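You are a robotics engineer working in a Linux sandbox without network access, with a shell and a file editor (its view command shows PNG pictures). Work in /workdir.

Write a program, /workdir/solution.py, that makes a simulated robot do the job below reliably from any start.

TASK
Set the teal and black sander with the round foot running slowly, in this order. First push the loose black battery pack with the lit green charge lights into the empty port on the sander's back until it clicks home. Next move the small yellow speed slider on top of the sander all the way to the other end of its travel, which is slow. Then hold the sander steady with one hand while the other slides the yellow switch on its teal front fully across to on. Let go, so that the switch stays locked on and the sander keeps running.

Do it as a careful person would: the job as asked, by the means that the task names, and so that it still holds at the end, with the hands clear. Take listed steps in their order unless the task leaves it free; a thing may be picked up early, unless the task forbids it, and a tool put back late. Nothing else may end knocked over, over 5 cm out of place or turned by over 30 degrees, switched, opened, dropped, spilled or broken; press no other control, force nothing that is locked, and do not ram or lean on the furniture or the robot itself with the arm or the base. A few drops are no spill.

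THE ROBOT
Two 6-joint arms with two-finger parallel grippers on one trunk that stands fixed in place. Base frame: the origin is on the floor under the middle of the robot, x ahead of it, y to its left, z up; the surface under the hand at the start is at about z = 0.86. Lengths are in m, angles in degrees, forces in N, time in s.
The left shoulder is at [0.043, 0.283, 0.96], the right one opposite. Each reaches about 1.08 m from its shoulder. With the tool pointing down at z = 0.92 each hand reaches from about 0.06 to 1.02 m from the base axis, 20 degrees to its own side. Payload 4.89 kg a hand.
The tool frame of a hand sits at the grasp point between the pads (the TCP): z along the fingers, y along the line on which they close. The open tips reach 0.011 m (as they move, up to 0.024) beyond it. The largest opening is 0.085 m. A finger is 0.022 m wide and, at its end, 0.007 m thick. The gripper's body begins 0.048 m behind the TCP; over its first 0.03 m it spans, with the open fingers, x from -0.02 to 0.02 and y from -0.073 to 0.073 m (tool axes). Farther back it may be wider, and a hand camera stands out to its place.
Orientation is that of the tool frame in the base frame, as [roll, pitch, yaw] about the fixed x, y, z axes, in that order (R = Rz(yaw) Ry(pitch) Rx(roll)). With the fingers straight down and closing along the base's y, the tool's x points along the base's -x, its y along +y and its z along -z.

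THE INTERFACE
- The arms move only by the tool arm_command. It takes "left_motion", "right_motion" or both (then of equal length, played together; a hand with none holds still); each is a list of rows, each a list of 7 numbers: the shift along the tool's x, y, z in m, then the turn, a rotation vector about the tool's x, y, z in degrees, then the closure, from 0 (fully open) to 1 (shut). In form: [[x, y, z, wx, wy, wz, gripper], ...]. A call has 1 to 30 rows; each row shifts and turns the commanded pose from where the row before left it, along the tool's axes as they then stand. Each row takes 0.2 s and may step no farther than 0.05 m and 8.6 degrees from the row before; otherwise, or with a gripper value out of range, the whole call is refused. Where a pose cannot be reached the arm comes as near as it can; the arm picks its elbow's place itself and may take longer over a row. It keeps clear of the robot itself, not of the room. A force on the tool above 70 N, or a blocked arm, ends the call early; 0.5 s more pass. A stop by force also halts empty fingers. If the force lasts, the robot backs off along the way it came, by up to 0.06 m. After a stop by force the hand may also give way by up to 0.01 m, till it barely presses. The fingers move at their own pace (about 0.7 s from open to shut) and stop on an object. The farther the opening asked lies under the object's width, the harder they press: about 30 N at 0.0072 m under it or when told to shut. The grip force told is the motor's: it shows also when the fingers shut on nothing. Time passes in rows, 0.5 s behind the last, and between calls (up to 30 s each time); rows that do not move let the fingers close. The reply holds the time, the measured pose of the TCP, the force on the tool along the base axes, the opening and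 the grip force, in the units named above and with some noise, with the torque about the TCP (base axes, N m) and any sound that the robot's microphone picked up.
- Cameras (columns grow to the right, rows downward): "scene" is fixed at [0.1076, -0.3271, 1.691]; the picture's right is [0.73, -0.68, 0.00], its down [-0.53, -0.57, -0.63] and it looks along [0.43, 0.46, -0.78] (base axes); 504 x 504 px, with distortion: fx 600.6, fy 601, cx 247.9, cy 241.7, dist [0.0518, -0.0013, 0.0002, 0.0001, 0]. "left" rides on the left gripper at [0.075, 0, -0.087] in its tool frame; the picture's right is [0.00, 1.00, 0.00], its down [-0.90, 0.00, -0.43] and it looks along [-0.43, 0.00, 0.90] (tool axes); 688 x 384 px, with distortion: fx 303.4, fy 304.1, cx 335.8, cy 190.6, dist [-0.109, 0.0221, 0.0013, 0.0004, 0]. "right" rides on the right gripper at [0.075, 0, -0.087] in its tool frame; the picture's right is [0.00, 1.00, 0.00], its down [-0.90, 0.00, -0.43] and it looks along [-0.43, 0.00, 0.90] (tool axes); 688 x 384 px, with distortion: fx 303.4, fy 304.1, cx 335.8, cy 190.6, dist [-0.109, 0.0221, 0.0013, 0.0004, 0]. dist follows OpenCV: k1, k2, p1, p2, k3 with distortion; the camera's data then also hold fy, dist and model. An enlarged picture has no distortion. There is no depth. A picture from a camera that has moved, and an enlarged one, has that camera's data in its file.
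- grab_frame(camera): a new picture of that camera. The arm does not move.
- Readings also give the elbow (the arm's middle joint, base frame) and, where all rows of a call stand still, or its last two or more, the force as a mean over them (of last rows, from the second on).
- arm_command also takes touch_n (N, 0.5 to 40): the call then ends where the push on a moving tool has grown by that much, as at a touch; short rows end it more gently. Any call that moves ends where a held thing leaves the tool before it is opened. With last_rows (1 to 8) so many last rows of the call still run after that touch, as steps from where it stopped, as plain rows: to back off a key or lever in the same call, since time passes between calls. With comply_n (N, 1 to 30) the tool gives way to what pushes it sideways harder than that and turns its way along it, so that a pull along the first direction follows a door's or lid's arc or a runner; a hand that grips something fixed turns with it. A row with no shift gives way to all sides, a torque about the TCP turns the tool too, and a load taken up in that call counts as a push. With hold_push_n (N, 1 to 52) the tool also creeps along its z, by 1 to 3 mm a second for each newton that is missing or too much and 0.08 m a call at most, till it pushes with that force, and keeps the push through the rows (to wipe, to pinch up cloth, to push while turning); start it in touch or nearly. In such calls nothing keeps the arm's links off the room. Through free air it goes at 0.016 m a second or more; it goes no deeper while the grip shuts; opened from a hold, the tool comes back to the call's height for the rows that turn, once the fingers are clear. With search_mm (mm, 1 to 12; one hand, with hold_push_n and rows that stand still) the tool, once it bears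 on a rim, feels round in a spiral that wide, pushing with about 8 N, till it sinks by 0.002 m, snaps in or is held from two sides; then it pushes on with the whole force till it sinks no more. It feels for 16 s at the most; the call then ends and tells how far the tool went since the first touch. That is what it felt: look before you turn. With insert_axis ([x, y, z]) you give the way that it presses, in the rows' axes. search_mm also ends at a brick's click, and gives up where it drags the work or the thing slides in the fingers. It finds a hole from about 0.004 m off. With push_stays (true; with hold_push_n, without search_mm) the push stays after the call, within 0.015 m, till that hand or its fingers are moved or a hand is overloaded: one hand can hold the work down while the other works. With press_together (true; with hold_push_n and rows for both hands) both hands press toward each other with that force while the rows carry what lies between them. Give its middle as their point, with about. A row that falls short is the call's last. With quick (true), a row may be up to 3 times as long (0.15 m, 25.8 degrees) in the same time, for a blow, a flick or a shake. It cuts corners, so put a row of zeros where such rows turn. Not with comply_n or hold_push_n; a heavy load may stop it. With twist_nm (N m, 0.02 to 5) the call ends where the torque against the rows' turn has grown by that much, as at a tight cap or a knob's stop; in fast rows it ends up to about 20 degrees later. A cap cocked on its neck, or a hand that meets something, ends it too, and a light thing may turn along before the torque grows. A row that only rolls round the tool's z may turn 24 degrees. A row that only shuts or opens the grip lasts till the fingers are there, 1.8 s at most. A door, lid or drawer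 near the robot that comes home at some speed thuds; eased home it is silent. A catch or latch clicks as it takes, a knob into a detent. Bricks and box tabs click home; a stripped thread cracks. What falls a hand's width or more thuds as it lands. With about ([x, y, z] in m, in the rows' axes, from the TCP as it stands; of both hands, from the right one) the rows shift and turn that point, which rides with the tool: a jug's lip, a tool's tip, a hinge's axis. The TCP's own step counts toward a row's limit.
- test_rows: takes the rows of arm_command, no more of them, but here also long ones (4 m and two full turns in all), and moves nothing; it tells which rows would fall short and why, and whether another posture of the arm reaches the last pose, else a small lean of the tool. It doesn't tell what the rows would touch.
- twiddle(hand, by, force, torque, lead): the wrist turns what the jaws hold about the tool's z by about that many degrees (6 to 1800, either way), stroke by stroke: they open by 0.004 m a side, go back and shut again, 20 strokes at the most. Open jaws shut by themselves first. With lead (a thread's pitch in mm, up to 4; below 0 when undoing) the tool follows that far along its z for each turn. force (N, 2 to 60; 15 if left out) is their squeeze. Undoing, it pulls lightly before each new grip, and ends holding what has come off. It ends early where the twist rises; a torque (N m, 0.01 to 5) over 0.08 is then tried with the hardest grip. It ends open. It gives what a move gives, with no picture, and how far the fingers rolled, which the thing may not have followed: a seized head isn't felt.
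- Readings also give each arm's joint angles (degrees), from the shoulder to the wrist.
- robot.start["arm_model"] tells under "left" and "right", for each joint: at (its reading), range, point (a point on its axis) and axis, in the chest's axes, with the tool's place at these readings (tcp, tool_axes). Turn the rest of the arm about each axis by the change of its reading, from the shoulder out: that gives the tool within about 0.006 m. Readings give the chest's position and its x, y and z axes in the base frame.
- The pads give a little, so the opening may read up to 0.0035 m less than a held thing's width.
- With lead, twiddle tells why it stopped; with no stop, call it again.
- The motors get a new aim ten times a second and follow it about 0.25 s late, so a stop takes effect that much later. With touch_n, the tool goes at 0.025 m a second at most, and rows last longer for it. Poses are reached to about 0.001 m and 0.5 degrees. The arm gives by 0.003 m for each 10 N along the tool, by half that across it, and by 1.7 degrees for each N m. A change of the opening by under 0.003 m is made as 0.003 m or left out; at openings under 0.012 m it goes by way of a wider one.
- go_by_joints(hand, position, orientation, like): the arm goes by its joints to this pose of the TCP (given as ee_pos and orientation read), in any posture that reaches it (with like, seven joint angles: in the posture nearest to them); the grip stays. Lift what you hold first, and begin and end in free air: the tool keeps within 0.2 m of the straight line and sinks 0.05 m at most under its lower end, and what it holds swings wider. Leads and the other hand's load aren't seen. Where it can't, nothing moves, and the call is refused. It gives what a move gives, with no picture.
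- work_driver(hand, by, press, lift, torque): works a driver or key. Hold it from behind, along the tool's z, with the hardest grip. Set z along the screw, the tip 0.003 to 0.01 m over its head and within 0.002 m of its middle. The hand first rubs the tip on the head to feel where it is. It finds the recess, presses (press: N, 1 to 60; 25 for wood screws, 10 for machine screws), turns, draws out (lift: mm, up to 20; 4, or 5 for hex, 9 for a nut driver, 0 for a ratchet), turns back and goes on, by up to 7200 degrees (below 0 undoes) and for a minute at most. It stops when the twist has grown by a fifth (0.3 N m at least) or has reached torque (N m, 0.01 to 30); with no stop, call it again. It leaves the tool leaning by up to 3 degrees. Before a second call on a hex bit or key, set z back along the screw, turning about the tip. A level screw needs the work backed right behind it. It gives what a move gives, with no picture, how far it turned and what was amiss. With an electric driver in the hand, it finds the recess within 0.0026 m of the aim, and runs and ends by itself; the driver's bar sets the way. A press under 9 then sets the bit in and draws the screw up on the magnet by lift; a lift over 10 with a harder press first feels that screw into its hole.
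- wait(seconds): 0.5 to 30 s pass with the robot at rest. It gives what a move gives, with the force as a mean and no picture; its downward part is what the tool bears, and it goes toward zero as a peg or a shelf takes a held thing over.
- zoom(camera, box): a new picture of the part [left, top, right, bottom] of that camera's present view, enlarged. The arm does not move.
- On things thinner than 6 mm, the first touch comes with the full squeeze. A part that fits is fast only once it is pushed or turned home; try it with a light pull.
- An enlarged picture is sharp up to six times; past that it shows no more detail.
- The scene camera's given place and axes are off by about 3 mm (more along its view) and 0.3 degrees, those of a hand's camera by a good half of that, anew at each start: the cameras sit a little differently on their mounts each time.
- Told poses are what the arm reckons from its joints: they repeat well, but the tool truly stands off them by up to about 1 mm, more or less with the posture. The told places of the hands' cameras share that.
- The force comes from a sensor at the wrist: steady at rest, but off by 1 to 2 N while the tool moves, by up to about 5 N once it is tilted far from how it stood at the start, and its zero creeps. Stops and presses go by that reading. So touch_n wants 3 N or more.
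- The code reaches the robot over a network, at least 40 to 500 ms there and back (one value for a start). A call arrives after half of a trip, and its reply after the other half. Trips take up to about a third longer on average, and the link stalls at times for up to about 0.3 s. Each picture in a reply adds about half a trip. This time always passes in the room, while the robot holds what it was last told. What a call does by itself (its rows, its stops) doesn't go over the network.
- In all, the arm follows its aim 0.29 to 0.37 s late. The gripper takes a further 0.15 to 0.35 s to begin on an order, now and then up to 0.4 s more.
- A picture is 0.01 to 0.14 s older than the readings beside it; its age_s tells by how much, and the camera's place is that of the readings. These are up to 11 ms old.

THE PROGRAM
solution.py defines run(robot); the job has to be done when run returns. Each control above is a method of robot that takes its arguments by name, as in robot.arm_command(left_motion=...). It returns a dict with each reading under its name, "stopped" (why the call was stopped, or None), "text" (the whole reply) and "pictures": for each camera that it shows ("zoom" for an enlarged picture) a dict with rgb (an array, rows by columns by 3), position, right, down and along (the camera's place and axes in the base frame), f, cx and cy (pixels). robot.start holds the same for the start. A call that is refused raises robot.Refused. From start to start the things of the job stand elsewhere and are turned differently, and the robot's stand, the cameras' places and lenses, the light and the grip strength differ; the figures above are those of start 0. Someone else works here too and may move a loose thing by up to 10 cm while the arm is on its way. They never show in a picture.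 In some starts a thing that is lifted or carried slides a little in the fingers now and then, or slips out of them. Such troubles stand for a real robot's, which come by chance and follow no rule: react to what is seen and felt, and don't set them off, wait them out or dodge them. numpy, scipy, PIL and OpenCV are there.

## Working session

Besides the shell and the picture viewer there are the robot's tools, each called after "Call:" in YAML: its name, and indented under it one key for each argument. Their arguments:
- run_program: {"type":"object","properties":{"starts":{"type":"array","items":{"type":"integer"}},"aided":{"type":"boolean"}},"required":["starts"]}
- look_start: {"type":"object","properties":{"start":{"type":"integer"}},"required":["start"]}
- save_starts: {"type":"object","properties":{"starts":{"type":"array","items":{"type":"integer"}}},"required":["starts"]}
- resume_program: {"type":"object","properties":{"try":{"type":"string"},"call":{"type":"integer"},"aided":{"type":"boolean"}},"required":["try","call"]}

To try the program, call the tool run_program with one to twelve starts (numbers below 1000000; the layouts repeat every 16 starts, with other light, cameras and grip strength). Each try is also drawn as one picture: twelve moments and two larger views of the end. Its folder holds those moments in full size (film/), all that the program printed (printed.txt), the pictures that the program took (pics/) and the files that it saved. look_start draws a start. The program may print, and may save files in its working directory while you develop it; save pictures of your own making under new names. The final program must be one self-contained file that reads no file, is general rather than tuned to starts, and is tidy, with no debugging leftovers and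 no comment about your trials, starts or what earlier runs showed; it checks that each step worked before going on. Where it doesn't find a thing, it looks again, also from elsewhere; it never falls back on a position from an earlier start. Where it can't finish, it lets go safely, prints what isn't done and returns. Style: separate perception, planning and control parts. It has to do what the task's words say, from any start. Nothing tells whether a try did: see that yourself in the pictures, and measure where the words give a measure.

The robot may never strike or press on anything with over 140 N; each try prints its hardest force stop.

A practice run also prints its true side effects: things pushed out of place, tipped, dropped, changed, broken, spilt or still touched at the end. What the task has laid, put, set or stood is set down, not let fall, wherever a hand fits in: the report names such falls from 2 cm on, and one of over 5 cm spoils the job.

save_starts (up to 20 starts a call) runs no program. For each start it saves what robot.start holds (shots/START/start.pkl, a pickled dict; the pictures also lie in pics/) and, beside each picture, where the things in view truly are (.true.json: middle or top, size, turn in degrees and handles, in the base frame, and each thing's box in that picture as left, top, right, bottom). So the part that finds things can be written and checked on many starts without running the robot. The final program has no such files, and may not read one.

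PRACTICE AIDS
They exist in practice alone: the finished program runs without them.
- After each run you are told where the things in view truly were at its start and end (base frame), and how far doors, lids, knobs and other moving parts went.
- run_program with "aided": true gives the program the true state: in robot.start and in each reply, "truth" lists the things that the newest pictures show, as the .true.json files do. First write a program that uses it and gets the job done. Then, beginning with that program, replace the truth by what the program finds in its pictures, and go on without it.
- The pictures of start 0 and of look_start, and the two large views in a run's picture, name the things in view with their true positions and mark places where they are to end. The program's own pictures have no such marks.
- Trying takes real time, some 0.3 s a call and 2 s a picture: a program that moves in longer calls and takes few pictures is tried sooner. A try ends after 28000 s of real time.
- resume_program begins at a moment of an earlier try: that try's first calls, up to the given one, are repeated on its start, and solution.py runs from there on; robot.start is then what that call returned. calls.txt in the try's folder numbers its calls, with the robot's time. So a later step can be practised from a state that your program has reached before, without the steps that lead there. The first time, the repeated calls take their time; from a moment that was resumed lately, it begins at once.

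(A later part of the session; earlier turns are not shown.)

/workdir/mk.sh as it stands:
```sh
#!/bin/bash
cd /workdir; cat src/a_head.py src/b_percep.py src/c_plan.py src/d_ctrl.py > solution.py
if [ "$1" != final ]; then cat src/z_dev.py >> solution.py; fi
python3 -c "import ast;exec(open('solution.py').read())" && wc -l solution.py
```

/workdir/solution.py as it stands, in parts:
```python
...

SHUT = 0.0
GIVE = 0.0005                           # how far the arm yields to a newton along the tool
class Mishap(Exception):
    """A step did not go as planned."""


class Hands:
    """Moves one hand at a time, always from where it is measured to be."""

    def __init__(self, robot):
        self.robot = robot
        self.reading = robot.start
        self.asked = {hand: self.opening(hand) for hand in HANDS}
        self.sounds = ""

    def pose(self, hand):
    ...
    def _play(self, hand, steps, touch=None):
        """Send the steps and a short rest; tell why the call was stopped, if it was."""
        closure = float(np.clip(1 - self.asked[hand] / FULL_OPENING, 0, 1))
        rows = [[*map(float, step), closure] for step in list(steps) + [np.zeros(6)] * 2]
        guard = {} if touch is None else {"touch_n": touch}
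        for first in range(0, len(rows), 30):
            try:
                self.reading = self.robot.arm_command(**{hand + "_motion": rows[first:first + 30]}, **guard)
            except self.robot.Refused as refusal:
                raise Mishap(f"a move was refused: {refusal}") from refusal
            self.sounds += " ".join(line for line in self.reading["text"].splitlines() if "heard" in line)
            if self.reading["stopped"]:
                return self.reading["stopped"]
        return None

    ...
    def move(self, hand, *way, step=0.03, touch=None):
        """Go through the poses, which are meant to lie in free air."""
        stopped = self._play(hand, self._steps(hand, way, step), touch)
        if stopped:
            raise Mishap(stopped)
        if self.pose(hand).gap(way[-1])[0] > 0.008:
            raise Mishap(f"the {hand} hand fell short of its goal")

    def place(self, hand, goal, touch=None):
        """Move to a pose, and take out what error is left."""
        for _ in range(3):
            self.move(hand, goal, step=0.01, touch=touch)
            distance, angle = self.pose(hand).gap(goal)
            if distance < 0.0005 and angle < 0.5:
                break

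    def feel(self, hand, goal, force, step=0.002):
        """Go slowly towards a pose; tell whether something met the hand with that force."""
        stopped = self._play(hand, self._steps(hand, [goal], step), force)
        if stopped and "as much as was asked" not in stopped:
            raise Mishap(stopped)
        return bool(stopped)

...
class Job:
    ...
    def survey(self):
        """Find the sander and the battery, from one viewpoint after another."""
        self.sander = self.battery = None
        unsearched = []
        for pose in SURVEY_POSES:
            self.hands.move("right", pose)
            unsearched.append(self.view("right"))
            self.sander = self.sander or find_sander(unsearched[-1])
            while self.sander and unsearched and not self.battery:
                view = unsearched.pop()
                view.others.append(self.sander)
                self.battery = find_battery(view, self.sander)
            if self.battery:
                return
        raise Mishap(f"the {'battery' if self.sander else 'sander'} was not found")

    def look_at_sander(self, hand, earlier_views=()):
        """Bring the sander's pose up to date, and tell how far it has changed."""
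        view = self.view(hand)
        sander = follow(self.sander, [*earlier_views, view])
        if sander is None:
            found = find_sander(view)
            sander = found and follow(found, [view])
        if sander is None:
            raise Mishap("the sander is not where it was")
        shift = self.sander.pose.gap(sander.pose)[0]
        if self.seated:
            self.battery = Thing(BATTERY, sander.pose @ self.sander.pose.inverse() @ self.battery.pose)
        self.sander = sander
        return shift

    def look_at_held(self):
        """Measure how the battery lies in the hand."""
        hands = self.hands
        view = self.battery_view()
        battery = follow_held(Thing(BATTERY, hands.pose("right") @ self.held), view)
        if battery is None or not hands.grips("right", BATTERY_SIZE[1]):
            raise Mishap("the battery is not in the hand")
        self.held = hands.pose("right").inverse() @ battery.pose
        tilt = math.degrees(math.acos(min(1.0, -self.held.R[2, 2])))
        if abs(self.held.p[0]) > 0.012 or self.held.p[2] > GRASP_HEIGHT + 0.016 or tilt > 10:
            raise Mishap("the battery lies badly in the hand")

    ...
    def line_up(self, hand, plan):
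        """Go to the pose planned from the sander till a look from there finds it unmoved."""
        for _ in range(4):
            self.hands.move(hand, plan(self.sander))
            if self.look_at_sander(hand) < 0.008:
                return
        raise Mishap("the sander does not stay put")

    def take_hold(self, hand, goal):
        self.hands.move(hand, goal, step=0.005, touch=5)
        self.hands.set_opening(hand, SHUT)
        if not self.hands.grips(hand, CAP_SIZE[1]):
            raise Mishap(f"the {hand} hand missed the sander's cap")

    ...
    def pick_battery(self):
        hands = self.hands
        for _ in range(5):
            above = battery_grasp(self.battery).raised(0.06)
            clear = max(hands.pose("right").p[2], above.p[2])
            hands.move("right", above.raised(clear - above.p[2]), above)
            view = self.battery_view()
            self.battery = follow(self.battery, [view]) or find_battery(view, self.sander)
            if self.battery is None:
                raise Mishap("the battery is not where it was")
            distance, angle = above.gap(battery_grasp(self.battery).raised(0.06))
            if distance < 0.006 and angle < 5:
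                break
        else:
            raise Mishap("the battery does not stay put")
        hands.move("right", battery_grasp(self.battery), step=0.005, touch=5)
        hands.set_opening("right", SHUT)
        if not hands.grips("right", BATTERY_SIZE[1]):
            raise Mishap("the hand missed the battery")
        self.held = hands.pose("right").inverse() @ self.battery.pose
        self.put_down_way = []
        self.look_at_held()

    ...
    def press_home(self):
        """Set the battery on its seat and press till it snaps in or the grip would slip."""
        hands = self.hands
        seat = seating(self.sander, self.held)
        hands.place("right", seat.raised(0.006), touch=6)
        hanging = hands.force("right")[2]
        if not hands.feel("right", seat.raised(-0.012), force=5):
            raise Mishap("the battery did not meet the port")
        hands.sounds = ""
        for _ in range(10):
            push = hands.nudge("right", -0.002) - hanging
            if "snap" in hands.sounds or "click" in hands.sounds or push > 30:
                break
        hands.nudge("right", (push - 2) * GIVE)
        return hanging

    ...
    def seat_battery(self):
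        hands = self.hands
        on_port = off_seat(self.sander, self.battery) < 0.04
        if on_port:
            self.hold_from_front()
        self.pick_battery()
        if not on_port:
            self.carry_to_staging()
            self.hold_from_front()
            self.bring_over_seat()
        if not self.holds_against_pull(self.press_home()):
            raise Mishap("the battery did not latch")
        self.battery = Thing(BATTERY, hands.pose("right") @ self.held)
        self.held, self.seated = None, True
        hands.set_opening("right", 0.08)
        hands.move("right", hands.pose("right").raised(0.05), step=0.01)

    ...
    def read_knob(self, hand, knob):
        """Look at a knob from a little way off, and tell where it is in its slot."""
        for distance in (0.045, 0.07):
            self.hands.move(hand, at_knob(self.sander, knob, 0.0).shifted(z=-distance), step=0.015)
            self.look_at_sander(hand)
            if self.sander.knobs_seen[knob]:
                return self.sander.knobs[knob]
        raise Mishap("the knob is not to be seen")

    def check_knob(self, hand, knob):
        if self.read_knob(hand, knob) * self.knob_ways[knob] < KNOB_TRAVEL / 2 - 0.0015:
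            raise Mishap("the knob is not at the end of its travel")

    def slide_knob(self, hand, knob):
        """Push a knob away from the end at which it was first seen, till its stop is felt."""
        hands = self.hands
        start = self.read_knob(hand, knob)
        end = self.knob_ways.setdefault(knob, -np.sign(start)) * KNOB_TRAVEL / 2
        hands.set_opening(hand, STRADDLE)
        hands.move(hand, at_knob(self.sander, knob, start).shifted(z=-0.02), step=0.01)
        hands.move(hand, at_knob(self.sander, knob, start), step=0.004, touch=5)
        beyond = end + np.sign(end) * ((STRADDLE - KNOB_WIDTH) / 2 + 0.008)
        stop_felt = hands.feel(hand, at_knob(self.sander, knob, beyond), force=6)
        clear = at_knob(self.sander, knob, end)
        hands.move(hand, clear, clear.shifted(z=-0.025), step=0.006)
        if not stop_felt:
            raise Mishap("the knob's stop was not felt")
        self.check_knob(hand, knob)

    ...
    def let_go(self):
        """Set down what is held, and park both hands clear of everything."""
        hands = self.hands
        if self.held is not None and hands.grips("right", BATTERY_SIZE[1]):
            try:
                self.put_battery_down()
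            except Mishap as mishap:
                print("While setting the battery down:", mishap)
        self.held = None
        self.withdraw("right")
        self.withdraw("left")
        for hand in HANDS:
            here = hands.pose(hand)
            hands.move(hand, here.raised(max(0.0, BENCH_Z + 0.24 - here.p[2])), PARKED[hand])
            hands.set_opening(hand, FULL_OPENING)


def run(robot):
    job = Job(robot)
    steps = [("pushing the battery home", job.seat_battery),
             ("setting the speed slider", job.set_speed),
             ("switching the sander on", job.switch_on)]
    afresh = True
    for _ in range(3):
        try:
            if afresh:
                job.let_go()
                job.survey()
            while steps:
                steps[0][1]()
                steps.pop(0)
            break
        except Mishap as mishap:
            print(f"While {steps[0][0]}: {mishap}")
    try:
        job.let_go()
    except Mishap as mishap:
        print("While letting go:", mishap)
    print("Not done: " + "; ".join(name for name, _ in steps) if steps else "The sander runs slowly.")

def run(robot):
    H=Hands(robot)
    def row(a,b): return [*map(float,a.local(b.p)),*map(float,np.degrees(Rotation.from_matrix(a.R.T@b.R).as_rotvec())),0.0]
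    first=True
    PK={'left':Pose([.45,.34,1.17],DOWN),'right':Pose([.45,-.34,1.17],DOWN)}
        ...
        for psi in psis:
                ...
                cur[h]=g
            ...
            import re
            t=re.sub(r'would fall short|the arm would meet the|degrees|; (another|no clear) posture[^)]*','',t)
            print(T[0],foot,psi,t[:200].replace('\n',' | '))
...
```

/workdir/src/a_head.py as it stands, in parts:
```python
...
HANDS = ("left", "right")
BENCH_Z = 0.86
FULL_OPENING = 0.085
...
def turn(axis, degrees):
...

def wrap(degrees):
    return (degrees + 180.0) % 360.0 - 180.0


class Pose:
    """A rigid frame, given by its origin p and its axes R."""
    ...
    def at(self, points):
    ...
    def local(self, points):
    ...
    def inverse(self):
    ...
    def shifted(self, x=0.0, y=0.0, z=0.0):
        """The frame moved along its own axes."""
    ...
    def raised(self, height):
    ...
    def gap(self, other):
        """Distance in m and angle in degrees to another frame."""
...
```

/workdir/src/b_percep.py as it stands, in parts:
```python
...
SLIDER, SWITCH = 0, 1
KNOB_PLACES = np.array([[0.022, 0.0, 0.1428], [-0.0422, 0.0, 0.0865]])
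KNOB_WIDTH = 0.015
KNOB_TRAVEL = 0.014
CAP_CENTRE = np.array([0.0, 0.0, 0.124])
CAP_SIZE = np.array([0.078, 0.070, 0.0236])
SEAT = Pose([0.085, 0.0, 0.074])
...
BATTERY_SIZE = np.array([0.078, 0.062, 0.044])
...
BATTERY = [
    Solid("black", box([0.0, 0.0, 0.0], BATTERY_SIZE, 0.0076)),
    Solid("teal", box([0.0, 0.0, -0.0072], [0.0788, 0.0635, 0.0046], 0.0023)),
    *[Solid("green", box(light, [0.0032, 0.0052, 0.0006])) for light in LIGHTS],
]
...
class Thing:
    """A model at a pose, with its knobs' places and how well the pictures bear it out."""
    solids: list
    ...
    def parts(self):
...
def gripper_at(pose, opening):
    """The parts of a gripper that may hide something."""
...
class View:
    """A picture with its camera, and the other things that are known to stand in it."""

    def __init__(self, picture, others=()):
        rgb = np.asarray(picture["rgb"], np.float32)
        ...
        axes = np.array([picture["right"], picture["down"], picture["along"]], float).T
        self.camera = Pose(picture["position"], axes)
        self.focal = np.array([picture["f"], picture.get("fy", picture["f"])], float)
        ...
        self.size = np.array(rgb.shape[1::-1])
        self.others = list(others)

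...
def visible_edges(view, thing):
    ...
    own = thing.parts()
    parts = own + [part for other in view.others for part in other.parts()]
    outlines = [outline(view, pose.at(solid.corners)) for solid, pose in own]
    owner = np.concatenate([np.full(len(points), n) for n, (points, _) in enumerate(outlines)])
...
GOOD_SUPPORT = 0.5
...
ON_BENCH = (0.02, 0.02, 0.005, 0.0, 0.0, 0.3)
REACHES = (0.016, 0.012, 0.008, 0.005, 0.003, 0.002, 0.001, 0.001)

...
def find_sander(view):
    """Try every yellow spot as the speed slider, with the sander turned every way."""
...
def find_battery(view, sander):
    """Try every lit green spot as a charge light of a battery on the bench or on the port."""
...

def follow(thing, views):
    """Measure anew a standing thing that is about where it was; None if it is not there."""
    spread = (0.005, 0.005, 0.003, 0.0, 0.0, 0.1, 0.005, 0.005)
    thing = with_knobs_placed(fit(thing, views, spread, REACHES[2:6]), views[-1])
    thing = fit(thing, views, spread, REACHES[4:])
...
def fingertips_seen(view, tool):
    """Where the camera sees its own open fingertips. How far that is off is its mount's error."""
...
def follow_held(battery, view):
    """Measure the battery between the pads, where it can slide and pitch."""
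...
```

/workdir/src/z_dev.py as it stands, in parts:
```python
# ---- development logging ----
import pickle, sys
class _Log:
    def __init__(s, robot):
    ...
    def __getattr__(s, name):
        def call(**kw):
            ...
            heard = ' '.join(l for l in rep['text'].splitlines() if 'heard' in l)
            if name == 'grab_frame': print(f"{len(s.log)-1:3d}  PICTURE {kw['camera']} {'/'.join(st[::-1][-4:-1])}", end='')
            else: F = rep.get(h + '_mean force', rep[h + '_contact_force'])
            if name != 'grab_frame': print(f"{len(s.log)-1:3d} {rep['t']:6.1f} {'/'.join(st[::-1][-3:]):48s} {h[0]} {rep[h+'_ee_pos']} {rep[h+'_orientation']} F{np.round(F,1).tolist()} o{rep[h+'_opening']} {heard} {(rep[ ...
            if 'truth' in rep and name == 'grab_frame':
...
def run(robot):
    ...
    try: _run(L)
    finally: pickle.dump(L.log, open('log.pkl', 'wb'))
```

```bash
cd /workdir && cp -r src src_v1 && python3 - <<'EOF'
s=open('src/a_head.py').read()
s=s.replace('''def wrap(degrees):
    return (degrees + 180.0) % 360.0 - 180.0


''','')
open('src/a_head.py','w').write(s)
s=open('src/b_percep.py').read()
s=s.replace('''    parts = own + [part for other in view.others for part in other.parts()]
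''','''    parts = own + [part for other in view.known if other.solids is not thing.solids
                   for part in other.parts()]
''')
s=s.replace('''    """A picture with its camera, and the other things that are known to stand in it."""

    def __init__(self, picture, others=()):''','''    """A picture with its camera, and the things that are known to stand in it."""

    def __init__(self, picture, known=()):''')
s=s.replace("self.others = list(others)","self.known = list(known)")
s=s.replace('''def follow(thing, views):
    """Measure anew a standing thing that is about where it was; None if it is not there."""
    spread = (0.005, 0.005, 0.003, 0.0, 0.0, 0.1, 0.005, 0.005)
''','''def follow(thing, views, spread=LOOSE):
    """Measure anew a standing thing that is about where it was; None if it is not there."""
''')
s=s.replace('''REACHES = (''','''LOOSE = (0.005, 0.005, 0.003, 0.0, 0.0, 0.1, 0.005, 0.005)
GRIPPED = (0.0003, 0.003, 0.003, 0.0, 0.0, 0.001, 0.005, 0.005)
REACHES = (''')
open('src/b_percep.py','w').write(s)
s=open('dev/pv.py').read().replace('view.others','view.known'); open('dev/pv.py','w').write(s)
EOF
cat > src/c_plan.py <<'EOF'
# ======================================================================================
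# Planning
# ======================================================================================

DOWN = np.diag([-1.0, 1.0, -1.0])       # fingers down, camera on the robot's side
FROM_FRONT = turn("y", -60) @ DOWN      # fingers pointing ahead and down
PARKED = {"left": Pose([0.45, 0.32, 1.17], DOWN), "right": Pose([0.45, -0.32, 1.17], DOWN)}
SURVEY_POSES = [Pose(place, DOWN) for place in (
    [0.54, -0.05, 1.17], [0.38, -0.03, 1.15], [0.66, -0.08, 1.17], [0.48, 0.06, 1.20],
    [0.56, -0.22, 1.17], [0.27, -0.10, 1.17])]

GRASP_HEIGHT = 0.011                    # TCP above the battery's middle
CARRY_HEIGHT = 0.018                    # battery above the bench
CARRY_END = np.array([0.06, -0.135])    # where the battery leaves the bench, in the sander's frame
HOVER = 0.02                            # battery above its seat
STRADDLE = 0.032                        # opening that takes a knob loosely between the tips
TIP_LENGTH = 0.0225                     # fingertips beyond the TCP when the jaws are narrow


def battery_grasp(battery):
    """From above, across its width, with the camera on the robot's side."""
    yaw = (battery.pose.yaw + 90.0) % 180.0 - 90.0
    return Pose(battery.pose.p, turn("z", yaw) @ DOWN).raised(GRASP_HEIGHT)


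def on_sander(sander, place, axes=DOWN):
    return sander.pose @ Pose(place, axes)


def front_hold(sander):
    return on_sander(sander, CAP_CENTRE - [0.02, 0.0, 0.0], FROM_FRONT)


def top_hold(sander):
    return on_sander(sander, CAP_CENTRE + [0.012, 0.0, 0.006])


def at_knob(sander, knob, place):
    """The fingertips on either side of a knob that is at that place in its slot."""
    if knob == SLIDER:
        cap_top = CAP_CENTRE[2] + CAP_SIZE[2] / 2
        tips = on_sander(sander, [KNOB_PLACES[knob][0], place, cap_top + 0.004])
    else:
        tips = on_sander(sander, KNOB_PLACES[knob] + [-0.0005, place, -0.002], FROM_FRONT)
    return tips.shifted(z=-TIP_LENGTH)


def carry_way(sander, hand):
    """Low over the bench and round the sander's front, to the right of its port."""
    start = sander.pose.local(hand.p)
    radius, end_radius = np.hypot(*start[:2]), np.hypot(*CARRY_END)
    angle, end_angle = (math.atan2(y, x) % (2 * math.pi) for x, y in (start[:2], CARRY_END))
    count = math.ceil((end_angle - angle) / 0.3) if angle < end_angle - 0.6 else 1
    way = []
    for share in np.linspace(0, 1, count + 1)[1:]:
        r = max(radius + share * (end_radius - radius), end_radius)
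        a = angle + share * (end_angle - angle)
        way.append(on_sander(sander, [r * math.cos(a), r * math.sin(a), start[2]]))
    return way


def seating(sander, held):
    """The hand pose that puts the battery, as it lies in the hand, on its seat."""
    same_way_round = held.R[0, 0] < 0
    seat = sander.pose @ SEAT @ Pose([0, 0, 0], turn("z", 0 if same_way_round else 180))
    return seat @ held.inverse()


def beside_seat(sander, held):
    """From here the battery goes straight sideways till it is over its seat."""
    over = seating(sander, held).raised(HOVER)
    return Pose(over.p + sander.pose.R @ [0.002, -0.12, 0.0], over.R)


def lies_on_port(sander, battery):
    return np.linalg.norm(battery.pose.p - sander.pose.at(SEAT.p)) < 0.04


def role_choices(sander):
    """(top hand, front hand): by preference the front hand is the one that the sander faces."""
    choices = [("right", "left"), ("left", "right")]
    return choices[::-1] if sander.pose.yaw > 7.0 else choices


def key_poses(sander, top, front):
    """The poses in which the arms stretch farthest or come nearest to each other."""
    held = Pose([0.0, 0.0, GRASP_HEIGHT], DOWN)
    return [(front, PARKED[front]),
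            (top, beside_seat(sander, held)),
            (top, seating(sander, held).raised(HOVER)),
            (front, front_hold(sander).shifted(z=-0.11)),
            (front, front_hold(sander)),
            (top, top_hold(sander)),
            (front, at_knob(sander, SWITCH, 0.0).shifted(z=-0.07))]


EOF
cat > src/d_ctrl.py <<'EOF'
# ======================================================================================
# Control: the hands
# ======================================================================================

SHUT = 0.0
GIVE = 0.0005                           # how far the arm yields to a newton along the tool


class Mishap(Exception):
    """A step did not go as planned."""


def steps_between(here, goal, count):
    """Equal steps on the straight line, each as a shift and a turn in the tool's own axes."""
    spin = Rotation.from_matrix(here.R.T @ goal.R).as_rotvec() / count
    axes = [here.R @ Rotation.from_rotvec(done * spin).as_matrix() for done in range(count)]
    return [np.r_[(goal.p - here.p) @ now / count, np.degrees(spin)] for now in axes]


class Hands:
    """Moves one hand at a time, always from where it is measured to be."""

    def __init__(self, robot):
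        self.robot = robot
        self.reading = robot.start
        self.asked = {hand: FULL_OPENING for hand in HANDS}
        self.heard = ""

    def pose(self, hand):
        axes = Rotation.from_euler("xyz", self.reading[hand + "_orientation"], degrees=True)
        return Pose(self.reading[hand + "_ee_pos"], axes.as_matrix())

    def opening(self, hand):
        return self.reading[hand + "_opening"]

    def upward_force(self, hand):
        return self.reading.get(hand + "_mean force", self.reading[hand + "_contact_force"])[2]

    def grips(self, hand, width):
        return self.asked[hand] == SHUT and abs(self.opening(hand) - width) < 0.004

    def picture(self, hand):
        return self.robot.grab_frame(camera=hand)["pictures"][hand]

    def can_reach(self, goals):
        """Ask, without moving, whether the (hand, pose) goals can be reached one after another."""
        poses = {hand: self.pose(hand) for hand in HANDS}
        motions = {hand + "_motion": [[0.0] * 7 for _ in goals] for hand in HANDS}
        for number, (hand, goal) in enumerate(goals):
            motions[hand + "_motion"][number][:6] = steps_between(poses[hand], goal, 1)[0].tolist()
            poses[hand] = goal
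        try:
            return "fall short" not in self.robot.test_rows(**motions)["text"]
        except self.robot.Refused:
            return False

    def _play(self, hand, way, step, touch=None):
        """Go through the poses and rest a moment; tell why the move was stopped, if it was."""
        steps = []
        for here, goal in zip([self.pose(hand), *way], way):
            distance, angle = here.gap(goal)
            steps += steps_between(here, goal, max(1, math.ceil(max(distance / step, angle / 7.0))))
        closure = 1 - self.asked[hand] / FULL_OPENING
        rows = [[*change.tolist(), closure] for change in steps + [np.zeros(6)] * (2 if way else 3)]
        guard = {} if touch is None else {"touch_n": touch}
        for first in range(0, len(rows), 30):
            try:
                self.reading = self.robot.arm_command(**{hand + "_motion": rows[first:first + 30]}, **guard)
            except self.robot.Refused as refusal:
                raise Mishap(f"a move was refused: {refusal}") from refusal
            self.heard += " ".join(line for line in self.reading["text"].splitlines() if "heard" in line)
            if self.reading["stopped"]:
                return self.reading["stopped"]
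        return None

    def move(self, hand, *way, step=0.03, touch=None):
        """Go through the poses, which are meant to lie in free air."""
        stopped = self._play(hand, way, step, touch)
        if stopped:
            raise Mishap(stopped)
        if self.pose(hand).gap(way[-1])[0] > 0.008:
            raise Mishap(f"the {hand} hand fell short of its goal")

    def place(self, hand, goal, touch=None):
        """Move to a pose, and take out what error is left."""
        for _ in range(3):
            self.move(hand, goal, step=0.01, touch=touch)
            if np.linalg.norm((self.pose(hand).p - goal.p)[:2]) < 0.0005:
                break

    def feel(self, hand, goal, force, step=0.002):
        """Go slowly towards a pose; tell whether something met the hand with that force."""
        stopped = self._play(hand, [goal], step, force)
        if stopped and "as much as was asked" not in stopped:
            raise Mishap(stopped)
        return bool(stopped)

    def nudge(self, hand, height):
        """Shift the hand's aim up or down, whatever it bears on."""
        stopped = self._play(hand, [self.pose(hand).raised(height)], 0.003)
        if stopped:
            raise Mishap(stopped)

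    def set_opening(self, hand, opening):
        if opening != self.asked[hand] or abs(opening - self.opening(hand)) > 0.003:
            self.asked[hand] = opening
            self._play(hand, [], None)


# ======================================================================================
# Control: the job
# ======================================================================================

class Job:
    """The top hand brings the battery and sets the slider while the front hand steadies the
    sander; then the top hand holds the sander and the front hand works the switch."""

    def __init__(self, robot):
        self.hands = Hands(robot)
        self.top, self.front = "right", "left"
        self.sander = None
        self.battery = None             # where it stands loose
        self.held = None                # its pose in the top hand, while it is held
        self.seated = False
        self.put_down_way = []          # leads the held battery back over a place that can take it
        self.knob_ways = {}             # which way along its slot each knob is to go
        self.mount_error = {hand: np.zeros(3) for hand in HANDS}
        self.mount_support = {hand: GOOD_SUPPORT for hand in HANDS}

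    # ---- looking ----

    def known_things(self):
        things = [gripper_at(self.hands.pose(hand), self.hands.opening(hand)) for hand in HANDS]
        if self.held:
            self.battery = Thing(BATTERY, self.hands.pose(self.top) @ self.held)
        elif self.seated and self.sander:
            self.battery = Thing(BATTERY, self.sander.pose @ SEAT)
        return things + [thing for thing in (self.sander, self.battery) if thing]

    def view(self, hand):
        """A new picture, with the camera's place corrected by how it sees its fingertips."""
        picture, tool = self.hands.picture(hand), self.hands.pose(hand)
        if self.hands.opening(hand) > FULL_OPENING - 0.001 and self.mount_support[hand] < 0.85:
            tips = fingertips_seen(View(picture), tool)
            if tips.support > self.mount_support[hand]:
                self.mount_support[hand], self.mount_error[hand] = tips.support, tool.local(tips.pose.p)
        position = picture["position"] - tool.R @ self.mount_error[hand]
        return View(dict(picture, position=position), self.known_things())

    def survey(self):
        """Find the sander and the battery, from one viewpoint after another."""
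        self.sander = self.battery = None
        unsearched = []
        for pose in SURVEY_POSES:
            self.hands.move("right", pose)
            unsearched.append(self.view("right"))
            self.sander = self.sander or find_sander(unsearched[-1])
            while self.sander and unsearched and not self.battery:
                view = unsearched.pop()
                view.known.append(self.sander)
                self.battery = find_battery(view, self.sander)
            if self.sander and (self.battery or self.seated):
                return
        raise Mishap(f"the {'battery' if self.sander else 'sander'} was not found")

    def choose_roles(self):
        choices = role_choices(self.sander)
        workable = (roles for roles in choices if self.hands.can_reach(key_poses(self.sander, *roles)))
        self.top, self.front = next(workable, choices[0])
        if self.front == "right":
            self.hands.move("right", PARKED["right"])

    def measure_sander(self, view):
        """Bring the sander's pose up to date, and tell how far it has changed."""
        gripped = self.hands.grips(self.top, CAP_SIZE[1])
        sander = follow(self.sander, [view], GRIPPED if gripped else LOOSE)
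        if sander is None:
            found = find_sander(view)
            sander = found and follow(found, [view])
        if sander is None:
            raise Mishap("the sander is not where it was")
        shift, self.sander = self.sander.pose.gap(sander.pose)[0], sander
        return shift

    def measure_held(self, view):
        """Measure how the battery lies in the hand."""
        hand = self.hands.pose(self.top)
        battery = follow_held(Thing(BATTERY, hand @ self.held), view)
        if battery is None or not self.hands.grips(self.top, BATTERY_SIZE[1]):
            raise Mishap("the battery is not in the hand")
        self.held = hand.inverse() @ battery.pose
        tilt = math.degrees(math.acos(min(1.0, -self.held.R[2, 2])))
        if abs(self.held.p[0]) > 0.012 or self.held.p[2] > GRASP_HEIGHT + 0.016 or tilt > 10:
            raise Mishap("the battery lies badly in the hand")

    def measure_both(self):
        """One picture serves for both things, so that the camera's own error drops out."""
        view = self.view(self.top)
        self.measure_held(view)
        return self.measure_sander(view)

    # ---- holding the sander ----

    def take_hold(self, hand, plan, distance):
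        """Line up till a look from that distance finds the sander unmoved, then grip its cap."""
        hands = self.hands
        hands.set_opening(hand, FULL_OPENING)
        for _ in range(4):
            hands.move(hand, plan(self.sander).shifted(z=-distance))
            if self.measure_sander(self.view(hand)) < 0.008:
                break
        else:
            raise Mishap("the sander does not stay put")
        goal = plan(self.sander)
        hands.move(hand, goal.shifted(z=-0.05), goal, step=0.005, touch=5)
        hands.set_opening(hand, SHUT)
        if not hands.grips(hand, CAP_SIZE[1]):
            raise Mishap(f"the {hand} hand missed the sander's cap")

    def hold_from_front(self):
        if not self.hands.grips(self.front, CAP_SIZE[1]):
            self.take_hold(self.front, front_hold, 0.09)

    # ---- the battery ----

    def pick_battery(self):
        hands, top = self.hands, self.top
        hands.set_opening(top, FULL_OPENING)
        for _ in range(5):
            above = battery_grasp(self.battery).raised(0.06)
            hands.move(top, above.raised(max(0.0, hands.pose(top).p[2] - above.p[2])), above)
            view = self.view(top)
            self.battery = follow(self.battery, [view]) or find_battery(view, self.sander)
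            if self.battery is None:
                raise Mishap("the battery is not where it was")
            distance, angle = above.gap(battery_grasp(self.battery).raised(0.06))
            if distance < 0.006 and angle < 5:
                break
        else:
            raise Mishap("the battery does not stay put")
        hands.move(top, battery_grasp(self.battery), step=0.005, touch=5)
        hands.set_opening(top, SHUT)
        if not hands.grips(top, BATTERY_SIZE[1]):
            raise Mishap("the hand missed the battery")
        self.held = hands.pose(top).inverse() @ self.battery.pose
        self.put_down_way = []
        self.measure_held(self.view(top))

    def release_battery(self):
        self.hands.set_opening(self.top, FULL_OPENING)
        self.battery, self.held = Thing(BATTERY, self.hands.pose(self.top) @ self.held), None
        self.hands.move(self.top, self.hands.pose(self.top).raised(0.05), step=0.01)

    def carry_over_seat(self):
        hands, top = self.hands, self.top
        self.measure_sander(self.view(self.front))
        lifted = hands.pose(top).raised(CARRY_HEIGHT)
        hands.move(top, lifted, *carry_way(self.sander, lifted), step=0.01, touch=6)
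        hands.move(top, beside_seat(self.sander, self.held), step=0.01, touch=6)
        self.measure_both()
        self.put_down_way = [beside_seat(self.sander, self.held)]
        hands.move(top, *self.put_down_way, seating(self.sander, self.held).raised(HOVER),
                   step=0.01, touch=6)
        self.put_down_way = []

    def press_home(self):
        """Set the battery on its seat and press it in; tell whether it slid in the fingers instead."""
        hands, top = self.hands, self.top
        self.measure_both()
        seat = seating(self.sander, self.held)
        hands.place(top, seat.raised(0.006), touch=6)
        hanging = hands.upward_force(top)
        if not hands.feel(top, seat.raised(-0.012), force=5):
            raise Mishap("the battery did not meet the port")
        hands.heard, level = "", hands.pose(top).p[2]
        for _ in range(10):
            hands.nudge(top, -0.002)
            push, sunk = hands.upward_force(top) - hanging, level - hands.pose(top).p[2]
            snapped = "snap" in hands.heard or "click" in hands.heard
            if snapped or push > 30 or sunk > 0.004:
                break
        hands.nudge(top, (push - 2) * GIVE)
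        return not snapped and sunk > 0.004

    def press_with_fingertips(self):
        hands, top = self.hands, self.top
        hands.set_opening(top, SHUT)
        touching = battery_grasp(self.battery).raised(BATTERY_SIZE[2] / 2 + TIP_LENGTH - GRASP_HEIGHT)
        hands.feel(top, touching.raised(-0.025), force=28)
        hands.move(top, touching.raised(0.03), step=0.01)

    def holds_against_pull(self):
        hands, top = self.hands, self.top
        level, force = hands.pose(top).p[2], hands.upward_force(top)
        hands.nudge(top, 0.005)
        rise, pull = hands.pose(top).p[2] - level, force - hands.upward_force(top)
        hands.nudge(top, -0.005)
        return pull > 5.5 and rise < 0.003

    def seat_battery(self):
        if lies_on_port(self.sander, self.battery):
            self.hold_from_front()
            self.pick_battery()
            self.seated = self.holds_against_pull()
            if not self.seated:
                self.hands.move(self.top, self.hands.pose(self.top).raised(HOVER / 2), step=0.005)
        else:
            self.pick_battery()
            self.carry_over_seat()
            self.hold_from_front()
        if not self.seated:
            if self.press_home():
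                self.release_battery()
                self.press_with_fingertips()
                self.pick_battery()
            self.seated = self.holds_against_pull()
        if not self.seated:
            raise Mishap("the battery did not latch")
        self.release_battery()

    # ---- the knobs ----

    def read_knob(self, hand, knob):
        """Look at a knob from a little way off, and tell where it is in its slot."""
        for distance in (0.045, 0.07):
            self.hands.move(hand, at_knob(self.sander, knob, 0.0).shifted(z=-distance), step=0.015)
            self.measure_sander(self.view(hand))
            if self.sander.knobs_seen[knob]:
                return self.sander.knobs[knob]
        raise Mishap("the knob is not to be seen")

    def check_knob(self, hand, knob):
        if self.read_knob(hand, knob) * self.knob_ways[knob] < KNOB_TRAVEL / 2 - 0.0015:
            raise Mishap("the knob is not at the end of its travel")

    def slide_knob(self, hand, knob):
        """Push a knob away from the end at which it was first seen, till its stop is felt."""
        hands = self.hands
        start = self.read_knob(hand, knob)
        end = self.knob_ways.setdefault(knob, -np.sign(start)) * KNOB_TRAVEL / 2
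        hands.set_opening(hand, STRADDLE)
        hands.move(hand, at_knob(self.sander, knob, start).shifted(z=-0.02), step=0.01)
        hands.move(hand, at_knob(self.sander, knob, start), step=0.004, touch=5)
        beyond = end + np.sign(end) * ((STRADDLE - KNOB_WIDTH) / 2 + 0.008)
        stop_felt = hands.feel(hand, at_knob(self.sander, knob, beyond), force=6)
        clear = at_knob(self.sander, knob, end)
        hands.move(hand, clear, clear.shifted(z=-0.025), step=0.006)
        if not stop_felt:
            raise Mishap("the knob's stop was not felt")
        self.check_knob(hand, knob)

    def set_speed(self):
        self.hold_from_front()
        self.slide_knob(self.top, SLIDER)

    def switch_on(self):
        self.withdraw(self.front)
        self.take_hold(self.top, top_hold, 0.07)
        self.hands.move(self.front, front_hold(self.sander).shifted(z=-0.08))
        self.slide_knob(self.front, SWITCH)
        self.withdraw(self.top)
        self.check_knob(self.front, SWITCH)

    # ---- letting go ----

    def put_battery_down(self):
        hands, top = self.hands, self.top
        if self.put_down_way:
            hands.move(top, *self.put_down_way, step=0.01, touch=8)
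        here = hands.pose(top)
        hands.feel(top, here.raised(BENCH_Z + BATTERY_SIZE[2] / 2 - here.p[2]), force=4, step=0.004)

    def withdraw(self, hand):
        """Open a shut hand, and draw it back along its fingers if it is among the things."""
        hands = self.hands
        if hands.asked[hand] == SHUT:
            hands.set_opening(hand, FULL_OPENING)
        here = hands.pose(hand)
        if here.p[2] < BENCH_Z + 0.19:
            upright = here.R[2, 2] < -0.9
            back = BENCH_Z + 0.22 - here.p[2] if upright else 0.08
            hands.move(hand, here.shifted(z=-back), step=0.015)

    def park(self, hand):
        here = self.hands.pose(hand)
        self.hands.move(hand, here.raised(max(0.0, BENCH_Z + 0.24 - here.p[2])), PARKED[hand])
        self.hands.set_opening(hand, FULL_OPENING)

    def let_go(self):
        """Set down what is held, and park both hands clear of everything."""
        actions = [(self.withdraw, self.top), (self.withdraw, self.front),
                   (self.park, self.front), (self.park, self.top)]
        if self.held and self.hands.grips(self.top, BATTERY_SIZE[1]):
            actions.insert(0, (self.put_battery_down,))
        self.held = None
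        for action, *arguments in actions:
            try:
                action(*arguments)
            except Mishap as mishap:
                print("While letting go:", mishap)


def run(robot):
    job = Job(robot)
    steps = [("pushing the battery home", job.seat_battery),
             ("setting the speed slider", job.set_speed),
             ("switching the sander on", job.switch_on)]
    job.let_go()
    for _ in range(ATTEMPTS):
        try:
            job.survey()
            job.choose_roles()
            while steps:
                steps[0][1]()
                steps.pop(0)
        except Mishap as mishap:
            print(f"While {steps[0][0]}: {mishap}")
        job.let_go()
        if not steps:
            print("The sander runs slowly.")
            return
    print("Not done: " + "; ".join(name for name, _ in steps))
EOF
sed -i 's/^SHUT = 0.0$/ATTEMPTS = 4\nSHUT = 0.0/' src/d_ctrl.py
python3 - <<'EOF'
s=open('/workdir/src/z_dev.py').read()
s=s.replace("            if name == 'grab_frame': print(f","            if name == 'test_rows': print('     TEST', rep['text'][:200]); return rep\n            if name == 'grab_frame': print(f")
s=s.replace("""    finally: pickle.dump(L.log, open('log.pkl', 'wb'))""","""    finally:
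        pickle.dump(L.log, open('log.pkl', 'wb'))
        open('trace.txt', 'w').write('\\n'.join(_T))""")
# keep the long trace out of stdout
s=s.replace("import pickle, sys\n","""import pickle, sys, builtins
_T = ['']
def _tr(*a, end='\\n'):
    _T[-1] += ' '.join(map(str, a))
    if end: _T.append('')
""")
head,tail=s.split("class _Log:")
tail=tail.replace("print(","_tr(")
s=head+"def print(*a):\n    _tr('###', *a); builtins.print(*a)\nclass _Log:"+tail
open('/workdir/src/z_dev.py','w').write(s)
EOF
./mk.sh
```

```text
1012 solution.py
```

Call:
run_program:
  starts: [6,3,5,2]
  aided: true

```text
start 6: the program ran to its end; ended at 184 s after 69 calls; force stops 0; side effects: none; picture: runs/020_start6/film.png
truly, at the start (base frame, m): sander middle [0.631, 0.001, 0.929], turned -59.0 degrees; sander speed slider middle [0.626, -0.011, 1.002], slid to 0.014 (shut 0.0, open 0.014); sander switch middle [0.563, -0.032, 0.947], slid to 0.0 (shut 0.0, open 0.014); new sanding disc middle [0.6, -0.19, 0.861], turned 90.0 degrees; battery pack middle [0.4, 0.0, 0.882], turned 90.0 degrees; used sanding disc middle [0.603, -0.016, 0.861], turned 121.0 degrees; new sanding disc middle [0.75, -0.19, 0.861], turned 90.0 degrees
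truly, at the end (base frame, m): sander middle [0.632, 0.001, 0.929], turned -59.0 degrees; sander speed slider middle [0.619, 0.002, 1.002], slid to 0.0 (shut 0.0, open 0.014); sander switch middle [0.571, -0.044, 0.947], slid to 0.014 (shut 0.0, open 0.014); new sanding disc middle [0.6, -0.19, 0.861], turned 90.0 degrees; varnished door middle [0.675, 0.335, 0.869], turned 90.0 degrees; battery pack middle [0.676, 0.028, 0.934], turned 121.0 degrees
truly, parts that move: sander speed slider slides from 0 (shut) to 14 (open) mm: 14 at the start, -0 to 14 on the way, 0 at the end; sander switch slides from 0 (shut) to 14 (open) mm: 0 at the start, 0 to 14 on the way, 14 at the end; heat gun switch slides from 0 (shut) to 24 (open) mm: 0 at the start, 0 to 0 on the way, 0 at the end
The sander runs slowly.

start 3: the program ran to its end; ended at 257 s after 112 calls; force stops 0; side effects: none; picture: runs/020_start3/film.png
truly, at the start (base frame, m): sander middle [0.64, -0.011, 0.929], turned -82.0 degrees; sander speed slider middle [0.63, -0.02, 1.002], slid to 0.014 (shut 0.0, open 0.014); sander switch middle [0.564, -0.015, 0.947], slid to 0.0 (shut 0.0, open 0.014); new sanding disc middle [0.6, -0.19, 0.861], turned 90.0 degrees; new sanding disc middle [0.75, -0.19, 0.861], turned 90.0 degrees; battery pack middle [0.4, 0.0, 0.882], turned 90.0 degrees; used sanding disc middle [0.607, -0.016, 0.861], turned 98.0 degrees; varnished door middle [0.675, 0.335, 0.869], turned 90.0 degrees
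truly, at the end (base frame, m): sander middle [0.64, -0.012, 0.929], turned -81.0 degrees; sander speed slider middle [0.628, -0.006, 1.002], slid to 0.0 (shut 0.0, open 0.014); sander switch middle [0.567, -0.03, 0.947], slid to 0.014 (shut 0.0, open 0.014); new sanding disc middle [0.6, -0.19, 0.861], turned 90.0 degrees; varnished door middle [0.675, 0.335, 0.869], turned 90.0 degrees
truly, parts that move: sander speed slider slides from 0 (shut) to 14 (open) mm: 14 at the start, -0 to 14 on the way, 0 at the end; sander switch slides from 0 (shut) to 14 (open) mm: 0 at the start, 0 to 14 on the way, 14 at the end; heat gun switch slides from 0 (shut) to 24 (open) mm: 0 at the start, 0 to 0 on the way, 0 at the end
While pushing the battery home: stopped in row 18 (left hand): the force on the tool changed by as much as was asked; the commanded pose now lies on the row's line, as far along as the tool got
While switching the sander on: the knob is not to be seen
The sander runs slowly.

start 5: the program ran to its end; ended at 160 s after 70 calls; force stops 0; side effects: none; picture: runs/020_start5/film.png
truly, at the start (base frame, m): sander middle [0.639, 0.067, 0.929], turned -70.0 degrees; sander speed slider middle [0.631, 0.056, 1.002], slid to 0.014 (shut 0.0, open 0.014); sander switch middle [0.566, 0.047, 0.947], slid to 0.0 (shut 0.0, open 0.014); new sanding disc middle [0.6, -0.14, 0.861], turned 90.0 degrees; battery pack middle [0.4, 0.05, 0.882], turned 90.0 degrees; used sanding disc middle [0.608, 0.055, 0.861], turned 110.0 degrees; varnished door middle [0.675, 0.385, 0.869], turned 90.0 degrees; new sanding disc middle [0.75, -0.14, 0.861], turned 90.0 degrees; heat gun middle [0.875, 0.058, 0.949], turned -65.0 degrees
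truly, at the end (base frame, m): sander middle [0.64, 0.067, 0.929], turned -69.0 degrees; sander speed slider middle [0.627, 0.07, 1.002], slid to 0.0 (shut 0.0, open 0.014); sander switch middle [0.572, 0.033, 0.947], slid to 0.014 (shut 0.0, open 0.014); varnished door middle [0.675, 0.385, 0.869], turned 90.0 degrees; new sanding disc middle [0.6, -0.14, 0.861], turned 90.0 degrees; battery pack middle [0.688, 0.086, 0.934], turned 112.0 degrees; used sanding disc middle [0.609, 0.055, 0.861], turned 111.0 degrees
truly, parts that move: sander speed slider slides from 0 (shut) to 14 (open) mm: 14 at the start, -0 to 14 on the way, 0 at the end; sander switch slides from 0 (shut) to 14 (open) mm: 0 at the start, 0 to 14 on the way, 14 at the end
The sander runs slowly.

start 2: the program ran to its end; ended at 191 s after 91 calls; force stops 0; side effects: none; picture: runs/020_start2/film.png
truly, at the start (base frame, m): sander middle [0.649, 0.029, 0.929], turned -101.0 degrees; sander speed slider middle [0.637, 0.024, 1.002], slid to 0.014 (shut 0.0, open 0.014); sander switch middle [0.577, 0.05, 0.947], slid to 0.0 (shut 0.0, open 0.014); battery pack middle [0.4, 0.0, 0.882], turned 90.0 degrees; new sanding disc middle [0.6, -0.19, 0.861], turned 90.0 degrees; used sanding disc middle [0.617, 0.035, 0.861], turned 79.0 degrees; new sanding disc middle [0.75, -0.19, 0.861], turned 90.0 degrees
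truly, at the end (base frame, m): sander middle [0.65, 0.029, 0.929], turned -100.0 degrees; sander speed slider middle [0.641, 0.038, 1.002], slid to 0.0 (shut 0.0, open 0.014); sander switch middle [0.575, 0.035, 0.947], slid to 0.014 (shut 0.0, open 0.014); new sanding disc middle [0.6, -0.19, 0.861], turned 90.0 degrees; varnished door middle [0.675, 0.335, 0.869], turned 90.0 degrees
truly, parts that move: sander speed slider slides from 0 (shut) to 14 (open) mm: 14 at the start, -0 to 14 on the way, 0 at the end; sander switch slides from 0 (shut) to 14 (open) mm: 0 at the start, 0 to 14 on the way, 14 at the end
While switching the sander on: the sander is not where it was
The sander runs slowly.
```

```bash
cd /workdir && sed -e 's/  TRUE.*sander \[/ S[/; s/  */ /g' runs/020_start3/trace.txt | cut -c1-200 | awk 'NR<=34'; echo ......; sed -e 's/  TRUE.*sander \[/ S[/; s/  */ /g' runs/020_start3/trace.txt | cut -c1-200 | grep -B24 -A3 "not to be seen"
```

```text
 1 2.6 let_go/park/move l [0.4499, 0.3196, 1.1705] [-179.9, 0.0, -180.0] F[0.1, 0.4, -0.1] o0.0853 
 2 5.0 let_go/park/move r [0.4501, -0.3205, 1.1702] [-180.0, 0.0, 180.0] F[0.0, -0.1, 0.6] o0.0853 
 3 8.3 survey/move r [0.5403, -0.0493, 1.17] [-180.0, 0.0, 180.0] F[-0.0, 0.1, 0.6] o0.0853 
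 4 PICTURE right survey/view S[0.64, -0.011, 0.929] -82.0 t0 pack [0.4, 0.0, 0.882] 90.0 t0 slider 0.014 switch 0.0
 fingertips_seen B [0.5398, -0.0492, 1.1665] yaw -180.00 tilt [-0.0, -0.0] k [0.0, 0.0] (False, False) sup 0.88
 find_sander S [0.6074, -0.0158, 0.8585] yaw 8.44 tilt [-0.0, -0.0] k [-6.7, 6.6] (True, True) sup 0.87
 find_battery B [0.3997, -0.0004, 0.8808] yaw 0.06 tilt [-0.0, 0.0] k [0.0, 0.0] (False, False) sup 0.87
 TEST every row is in reach
 6 14.6 choose_roles/move r [0.4499, -0.3198, 1.1702] [-180.0, 0.0, 180.0] F[0.5, -0.8, 0.2] o0.0853 
 7 19.6 seat_battery/pick_battery/move l [0.3998, -0.0006, 0.9518] [-180.0, 0.0, -180.0] F[0.3, -0.1, 0.1] o0.0853 
 8 PICTURE left seat_battery/pick_battery/view S[0.64, -0.011, 0.929] -82.0 t0 pack [0.4, 0.0, 0.882] 90.0 t0 slider 0.014 switch 0.0
 fingertips_seen B [0.3993, -0.0016, 0.9525] yaw -180.00 tilt [0.0, -0.0] k [0.0, 0.0] (False, False) sup 0.88
 follow B [0.3997, -0.0004, 0.8808] yaw 0.00 tilt [0.0, -0.0] k [0.0, 0.0] (False, False) sup 0.74
 9 23.8 seat_battery/pick_battery/move l [0.3995, -0.0002, 0.8922] [-180.0, 0.0, -180.0] F[0.2, -0.0, 0.4] o0.0853 
 10 25.8 seat_battery/pick_battery/set_opening l [0.3995, -0.0001, 0.8923] [-179.9, 0.0, -180.0] F[0.2, 0.2, 0.7] o0.062 
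 11 PICTURE left seat_battery/pick_battery/view S[0.64, -0.011, 0.929] -82.0 t0 pack [0.4, 0.0, 0.882] 90.0 t0 slider 0.014 switch 0.0
 follow_held B [0.4002, -0.0006, 0.8812] yaw 0.02 tilt [0.5, 0.0] k [0.0, 0.0] (False, False) sup 0.81
 12 PICTURE right seat_battery/carry_over_seat/view S[0.64, -0.011, 0.929] -82.0 t0 pack [0.4, 0.0, 0.882] 90.0 t0 slider 0.014 switch 0.0
 follow S [0.6067, -0.014, 0.858] yaw 8.80 tilt [-0.0, -0.0] k [-7.0, 7.6] (False, True) sup 0.88
 13 34.0 seat_battery/carry_over_seat/move l [0.4536, -0.1219, 0.9111] [179.8, -0.1, -171.2] F[-0.3, -0.1, 4.3] o0.062 stopped in row 18 (left hand): the force on the tool changed by as much as was as
### While pushing the battery home: stopped in row 18 (left hand): the force on the tool changed by as much as was asked; the commanded pose now lies on the row's line, as far along as the tool got
 14 35.2 let_go/put_battery_down/feel l [0.4536, -0.1219, 0.9111] [179.7, -0.1, -171.1] F[0.0, 0.2, 2.4] o0.062 stopped in row 2 (left hand): the force on the tool changed by as much as was asked; the
 15 37.3 let_go/withdraw/set_opening l [0.4527, -0.1212, 0.9109] [179.7, -0.1, -171.1] F[0.5, -0.2, 0.3] o0.0853 
 16 40.9 let_go/withdraw/move l [0.4533, -0.1218, 1.0799] [179.7, -0.1, -171.1] F[0.0, 0.3, 0.0] o0.0853 
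 17 42.6 let_go/park/move r [0.4499, -0.3198, 1.1702] [-180.0, 0.0, 180.0] F[-0.1, -0.1, 0.4] o0.0853 
 18 47.0 let_go/park/move l [0.4493, 0.3202, 1.1697] [-179.7, 0.2, -179.8] F[-0.1, 0.5, 0.0] o0.0853 
 19 50.3 survey/move r [0.5401, -0.0498, 1.1699] [-180.0, 0.0, 180.0] F[0.2, 0.1, 0.0] o0.0853 
 20 PICTURE right survey/view S[0.64, -0.011, 0.929] -82.0 t0 pack [0.453, -0.121, 0.882] 99.0 t0 slider 0.014 switch 0.0
 find_sander S [0.6073, -0.0158, 0.8584] yaw 8.45 tilt [-0.0, -0.0] k [-6.8, 6.9] (True, True) sup 0.89
 find_battery B [0.4531, -0.1219, 0.8808] yaw 9.06 tilt [0.0, -0.0] k [0.0, 0.0] (False, False) sup 0.91
 TEST every row is in reach
 22 56.3 choose_roles/move r [0.4501, -0.3199, 1.1701] [-180.0, 0.0, 180.0] F[0.4, -0.8, 0.3] o0.0853 
 23 62.1 seat_battery/pick_battery/move l [0.4517, -0.1214, 0.9507] [179.7, 0.1, -171.1] F[0.3, -0.1, -0.2] o0.0853 
 24 PICTURE left seat_battery/pick_battery/view S[0.64, -0.011, 0.929] -82.0 t0 pack [0.453, -0.121, 0.882] 99.0 t0 slider 0.014 switch 0.0
......
 follow S [0.6072, -0.0163, 0.8589] yaw 8.29 tilt [-0.0, -0.0] k [7.1, 6.9] (True, False) sup 0.71
 62 147.4 switch_on/withdraw/set_opening r [0.5871, -0.0183, 0.9835] [-179.9, 59.7, -172.3] F[3.0, 0.2, -1.6] o0.0853 
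 63 149.9 switch_on/withdraw/move r [0.519, -0.0277, 1.0242] [-179.9, 59.7, -172.3] F[2.5, 0.0, -2.2] o0.0853 
 64 152.3 switch_on/take_hold/set_opening l [0.6287, -0.0125, 1.0659] [-179.9, -0.2, -171.2] F[0.4, 0.7, -0.1] o0.0853 
 65 153.8 switch_on/take_hold/move l [0.6194, -0.0154, 1.0593] [-179.9, -0.2, -171.7] F[0.5, 0.6, 0.0] o0.0853 
 66 PICTURE left switch_on/take_hold/view S[0.641, -0.011, 0.929] -82.0 t0 pack [0.692, -0.003, 0.934] 98.0 t0 slider 0.0 switch 0.0
 follow S [0.6065, -0.0166, 0.8601] yaw 7.84 tilt [-0.0, -0.0] k [7.4, 6.8] (True, True) sup 0.72
 67 158.3 switch_on/take_hold/move l [0.6187, -0.0145, 0.9899] [179.7, 0.1, -172.2] F[0.4, 0.4, 0.4] o0.0853 
 68 160.3 switch_on/take_hold/set_opening l [0.6188, -0.0142, 0.9913] [180.0, 0.1, -172.1] F[0.3, 0.9, 2.2] o0.0701 
 69 161.8 switch_on/move r [0.5177, -0.0286, 1.0236] [-179.5, 60.1, -171.6] F[2.8, -0.4, -1.7] o0.0853 
 70 163.8 slide_knob/read_knob/move r [0.5059, -0.0303, 0.9784] [179.6, 59.9, -172.7] F[2.9, -0.2, -1.3] o0.0853 
 71 PICTURE right slide_knob/read_knob/view S[0.641, -0.011, 0.929] -82.0 t0 pack [0.692, -0.003, 0.934] 98.0 t0 slider 0.0 switch 0.0
 follow S [0.6065, -0.0154, 0.8599] yaw 7.84 tilt [-0.0, -0.0] k [7.6, 6.6] (False, True) sup 0.65
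 72 166.4 switch_on/slide_knob/set_opening r [0.5058, -0.0302, 0.9785] [179.6, 59.9, -172.7] F[3.1, 0.0, -1.3] o0.0316 
 73 168.2 switch_on/slide_knob/move r [0.5266, -0.0195, 0.9655] [-179.6, 60.2, -171.5] F[2.6, -0.4, -1.5] o0.0316 
 74 170.7 switch_on/slide_knob/move r [0.5444, -0.0168, 0.9553] [179.7, 59.9, -172.8] F[2.9, -0.4, -1.7] o0.0316 
 75 174.6 switch_on/slide_knob/feel r [0.5475, -0.0418, 0.9554] [179.6, 59.9, -172.1] F[2.1, 1.7, -2.0] o0.0319 heard: click stopped in row 16 (right hand): the force on the tool changed by as much as
 76 177.3 switch_on/slide_knob/move r [0.5249, -0.0332, 0.9678] [-179.6, 60.2, -172.0] F[3.1, -0.3, -1.8] o0.0316 
 77 178.9 check_knob/read_knob/move r [0.5065, -0.029, 0.9776] [179.7, 59.9, -172.6] F[2.9, -0.5, -1.5] o0.0316 
 78 PICTURE right check_knob/read_knob/view S[0.64, -0.011, 0.929] -81.0 t0 pack [0.692, -0.003, 0.934] 99.0 t0 slider 0.0 switch 0.014
 follow S [0.6068, -0.0159, 0.8599] yaw 7.84 tilt [-0.0, -0.0] k [6.8, 6.6] (False, False) sup 0.57
 79 181.0 check_knob/read_knob/move r [0.4844, -0.0329, 0.9914] [-179.5, 60.2, -171.4] F[2.9, -0.7, -1.8] o0.0316 
 80 PICTURE right check_knob/read_knob/view S[0.64, -0.011, 0.929] -81.0 t0 pack [0.692, -0.003, 0.934] 99.0 t0 slider 0.0 switch 0.014
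 follow S [0.6069, -0.0159, 0.8599] yaw 7.84 tilt [-0.0, -0.0] k [5.9, 6.6] (False, False) sup 0.63
### While switching the sander on: the knob is not to be seen
 81 183.5 let_go/withdraw/set_opening l [0.6187, -0.0149, 0.9913] [-180.0, 0.0, -171.8] F[0.3, 0.4, 0.4] o0.0853 
 82 185.9 let_go/withdraw/move l [0.6187, -0.0146, 1.08] [-180.0, 0.0, -171.8] F[0.2, 0.9, 0.1] o0.0853 
 83 188.4 let_go/withdraw/move r [0.4162, -0.0421, 1.0311] [-179.5, 60.2, -171.4] F[3.2, -0.3, -2.1] o0.0316 
```

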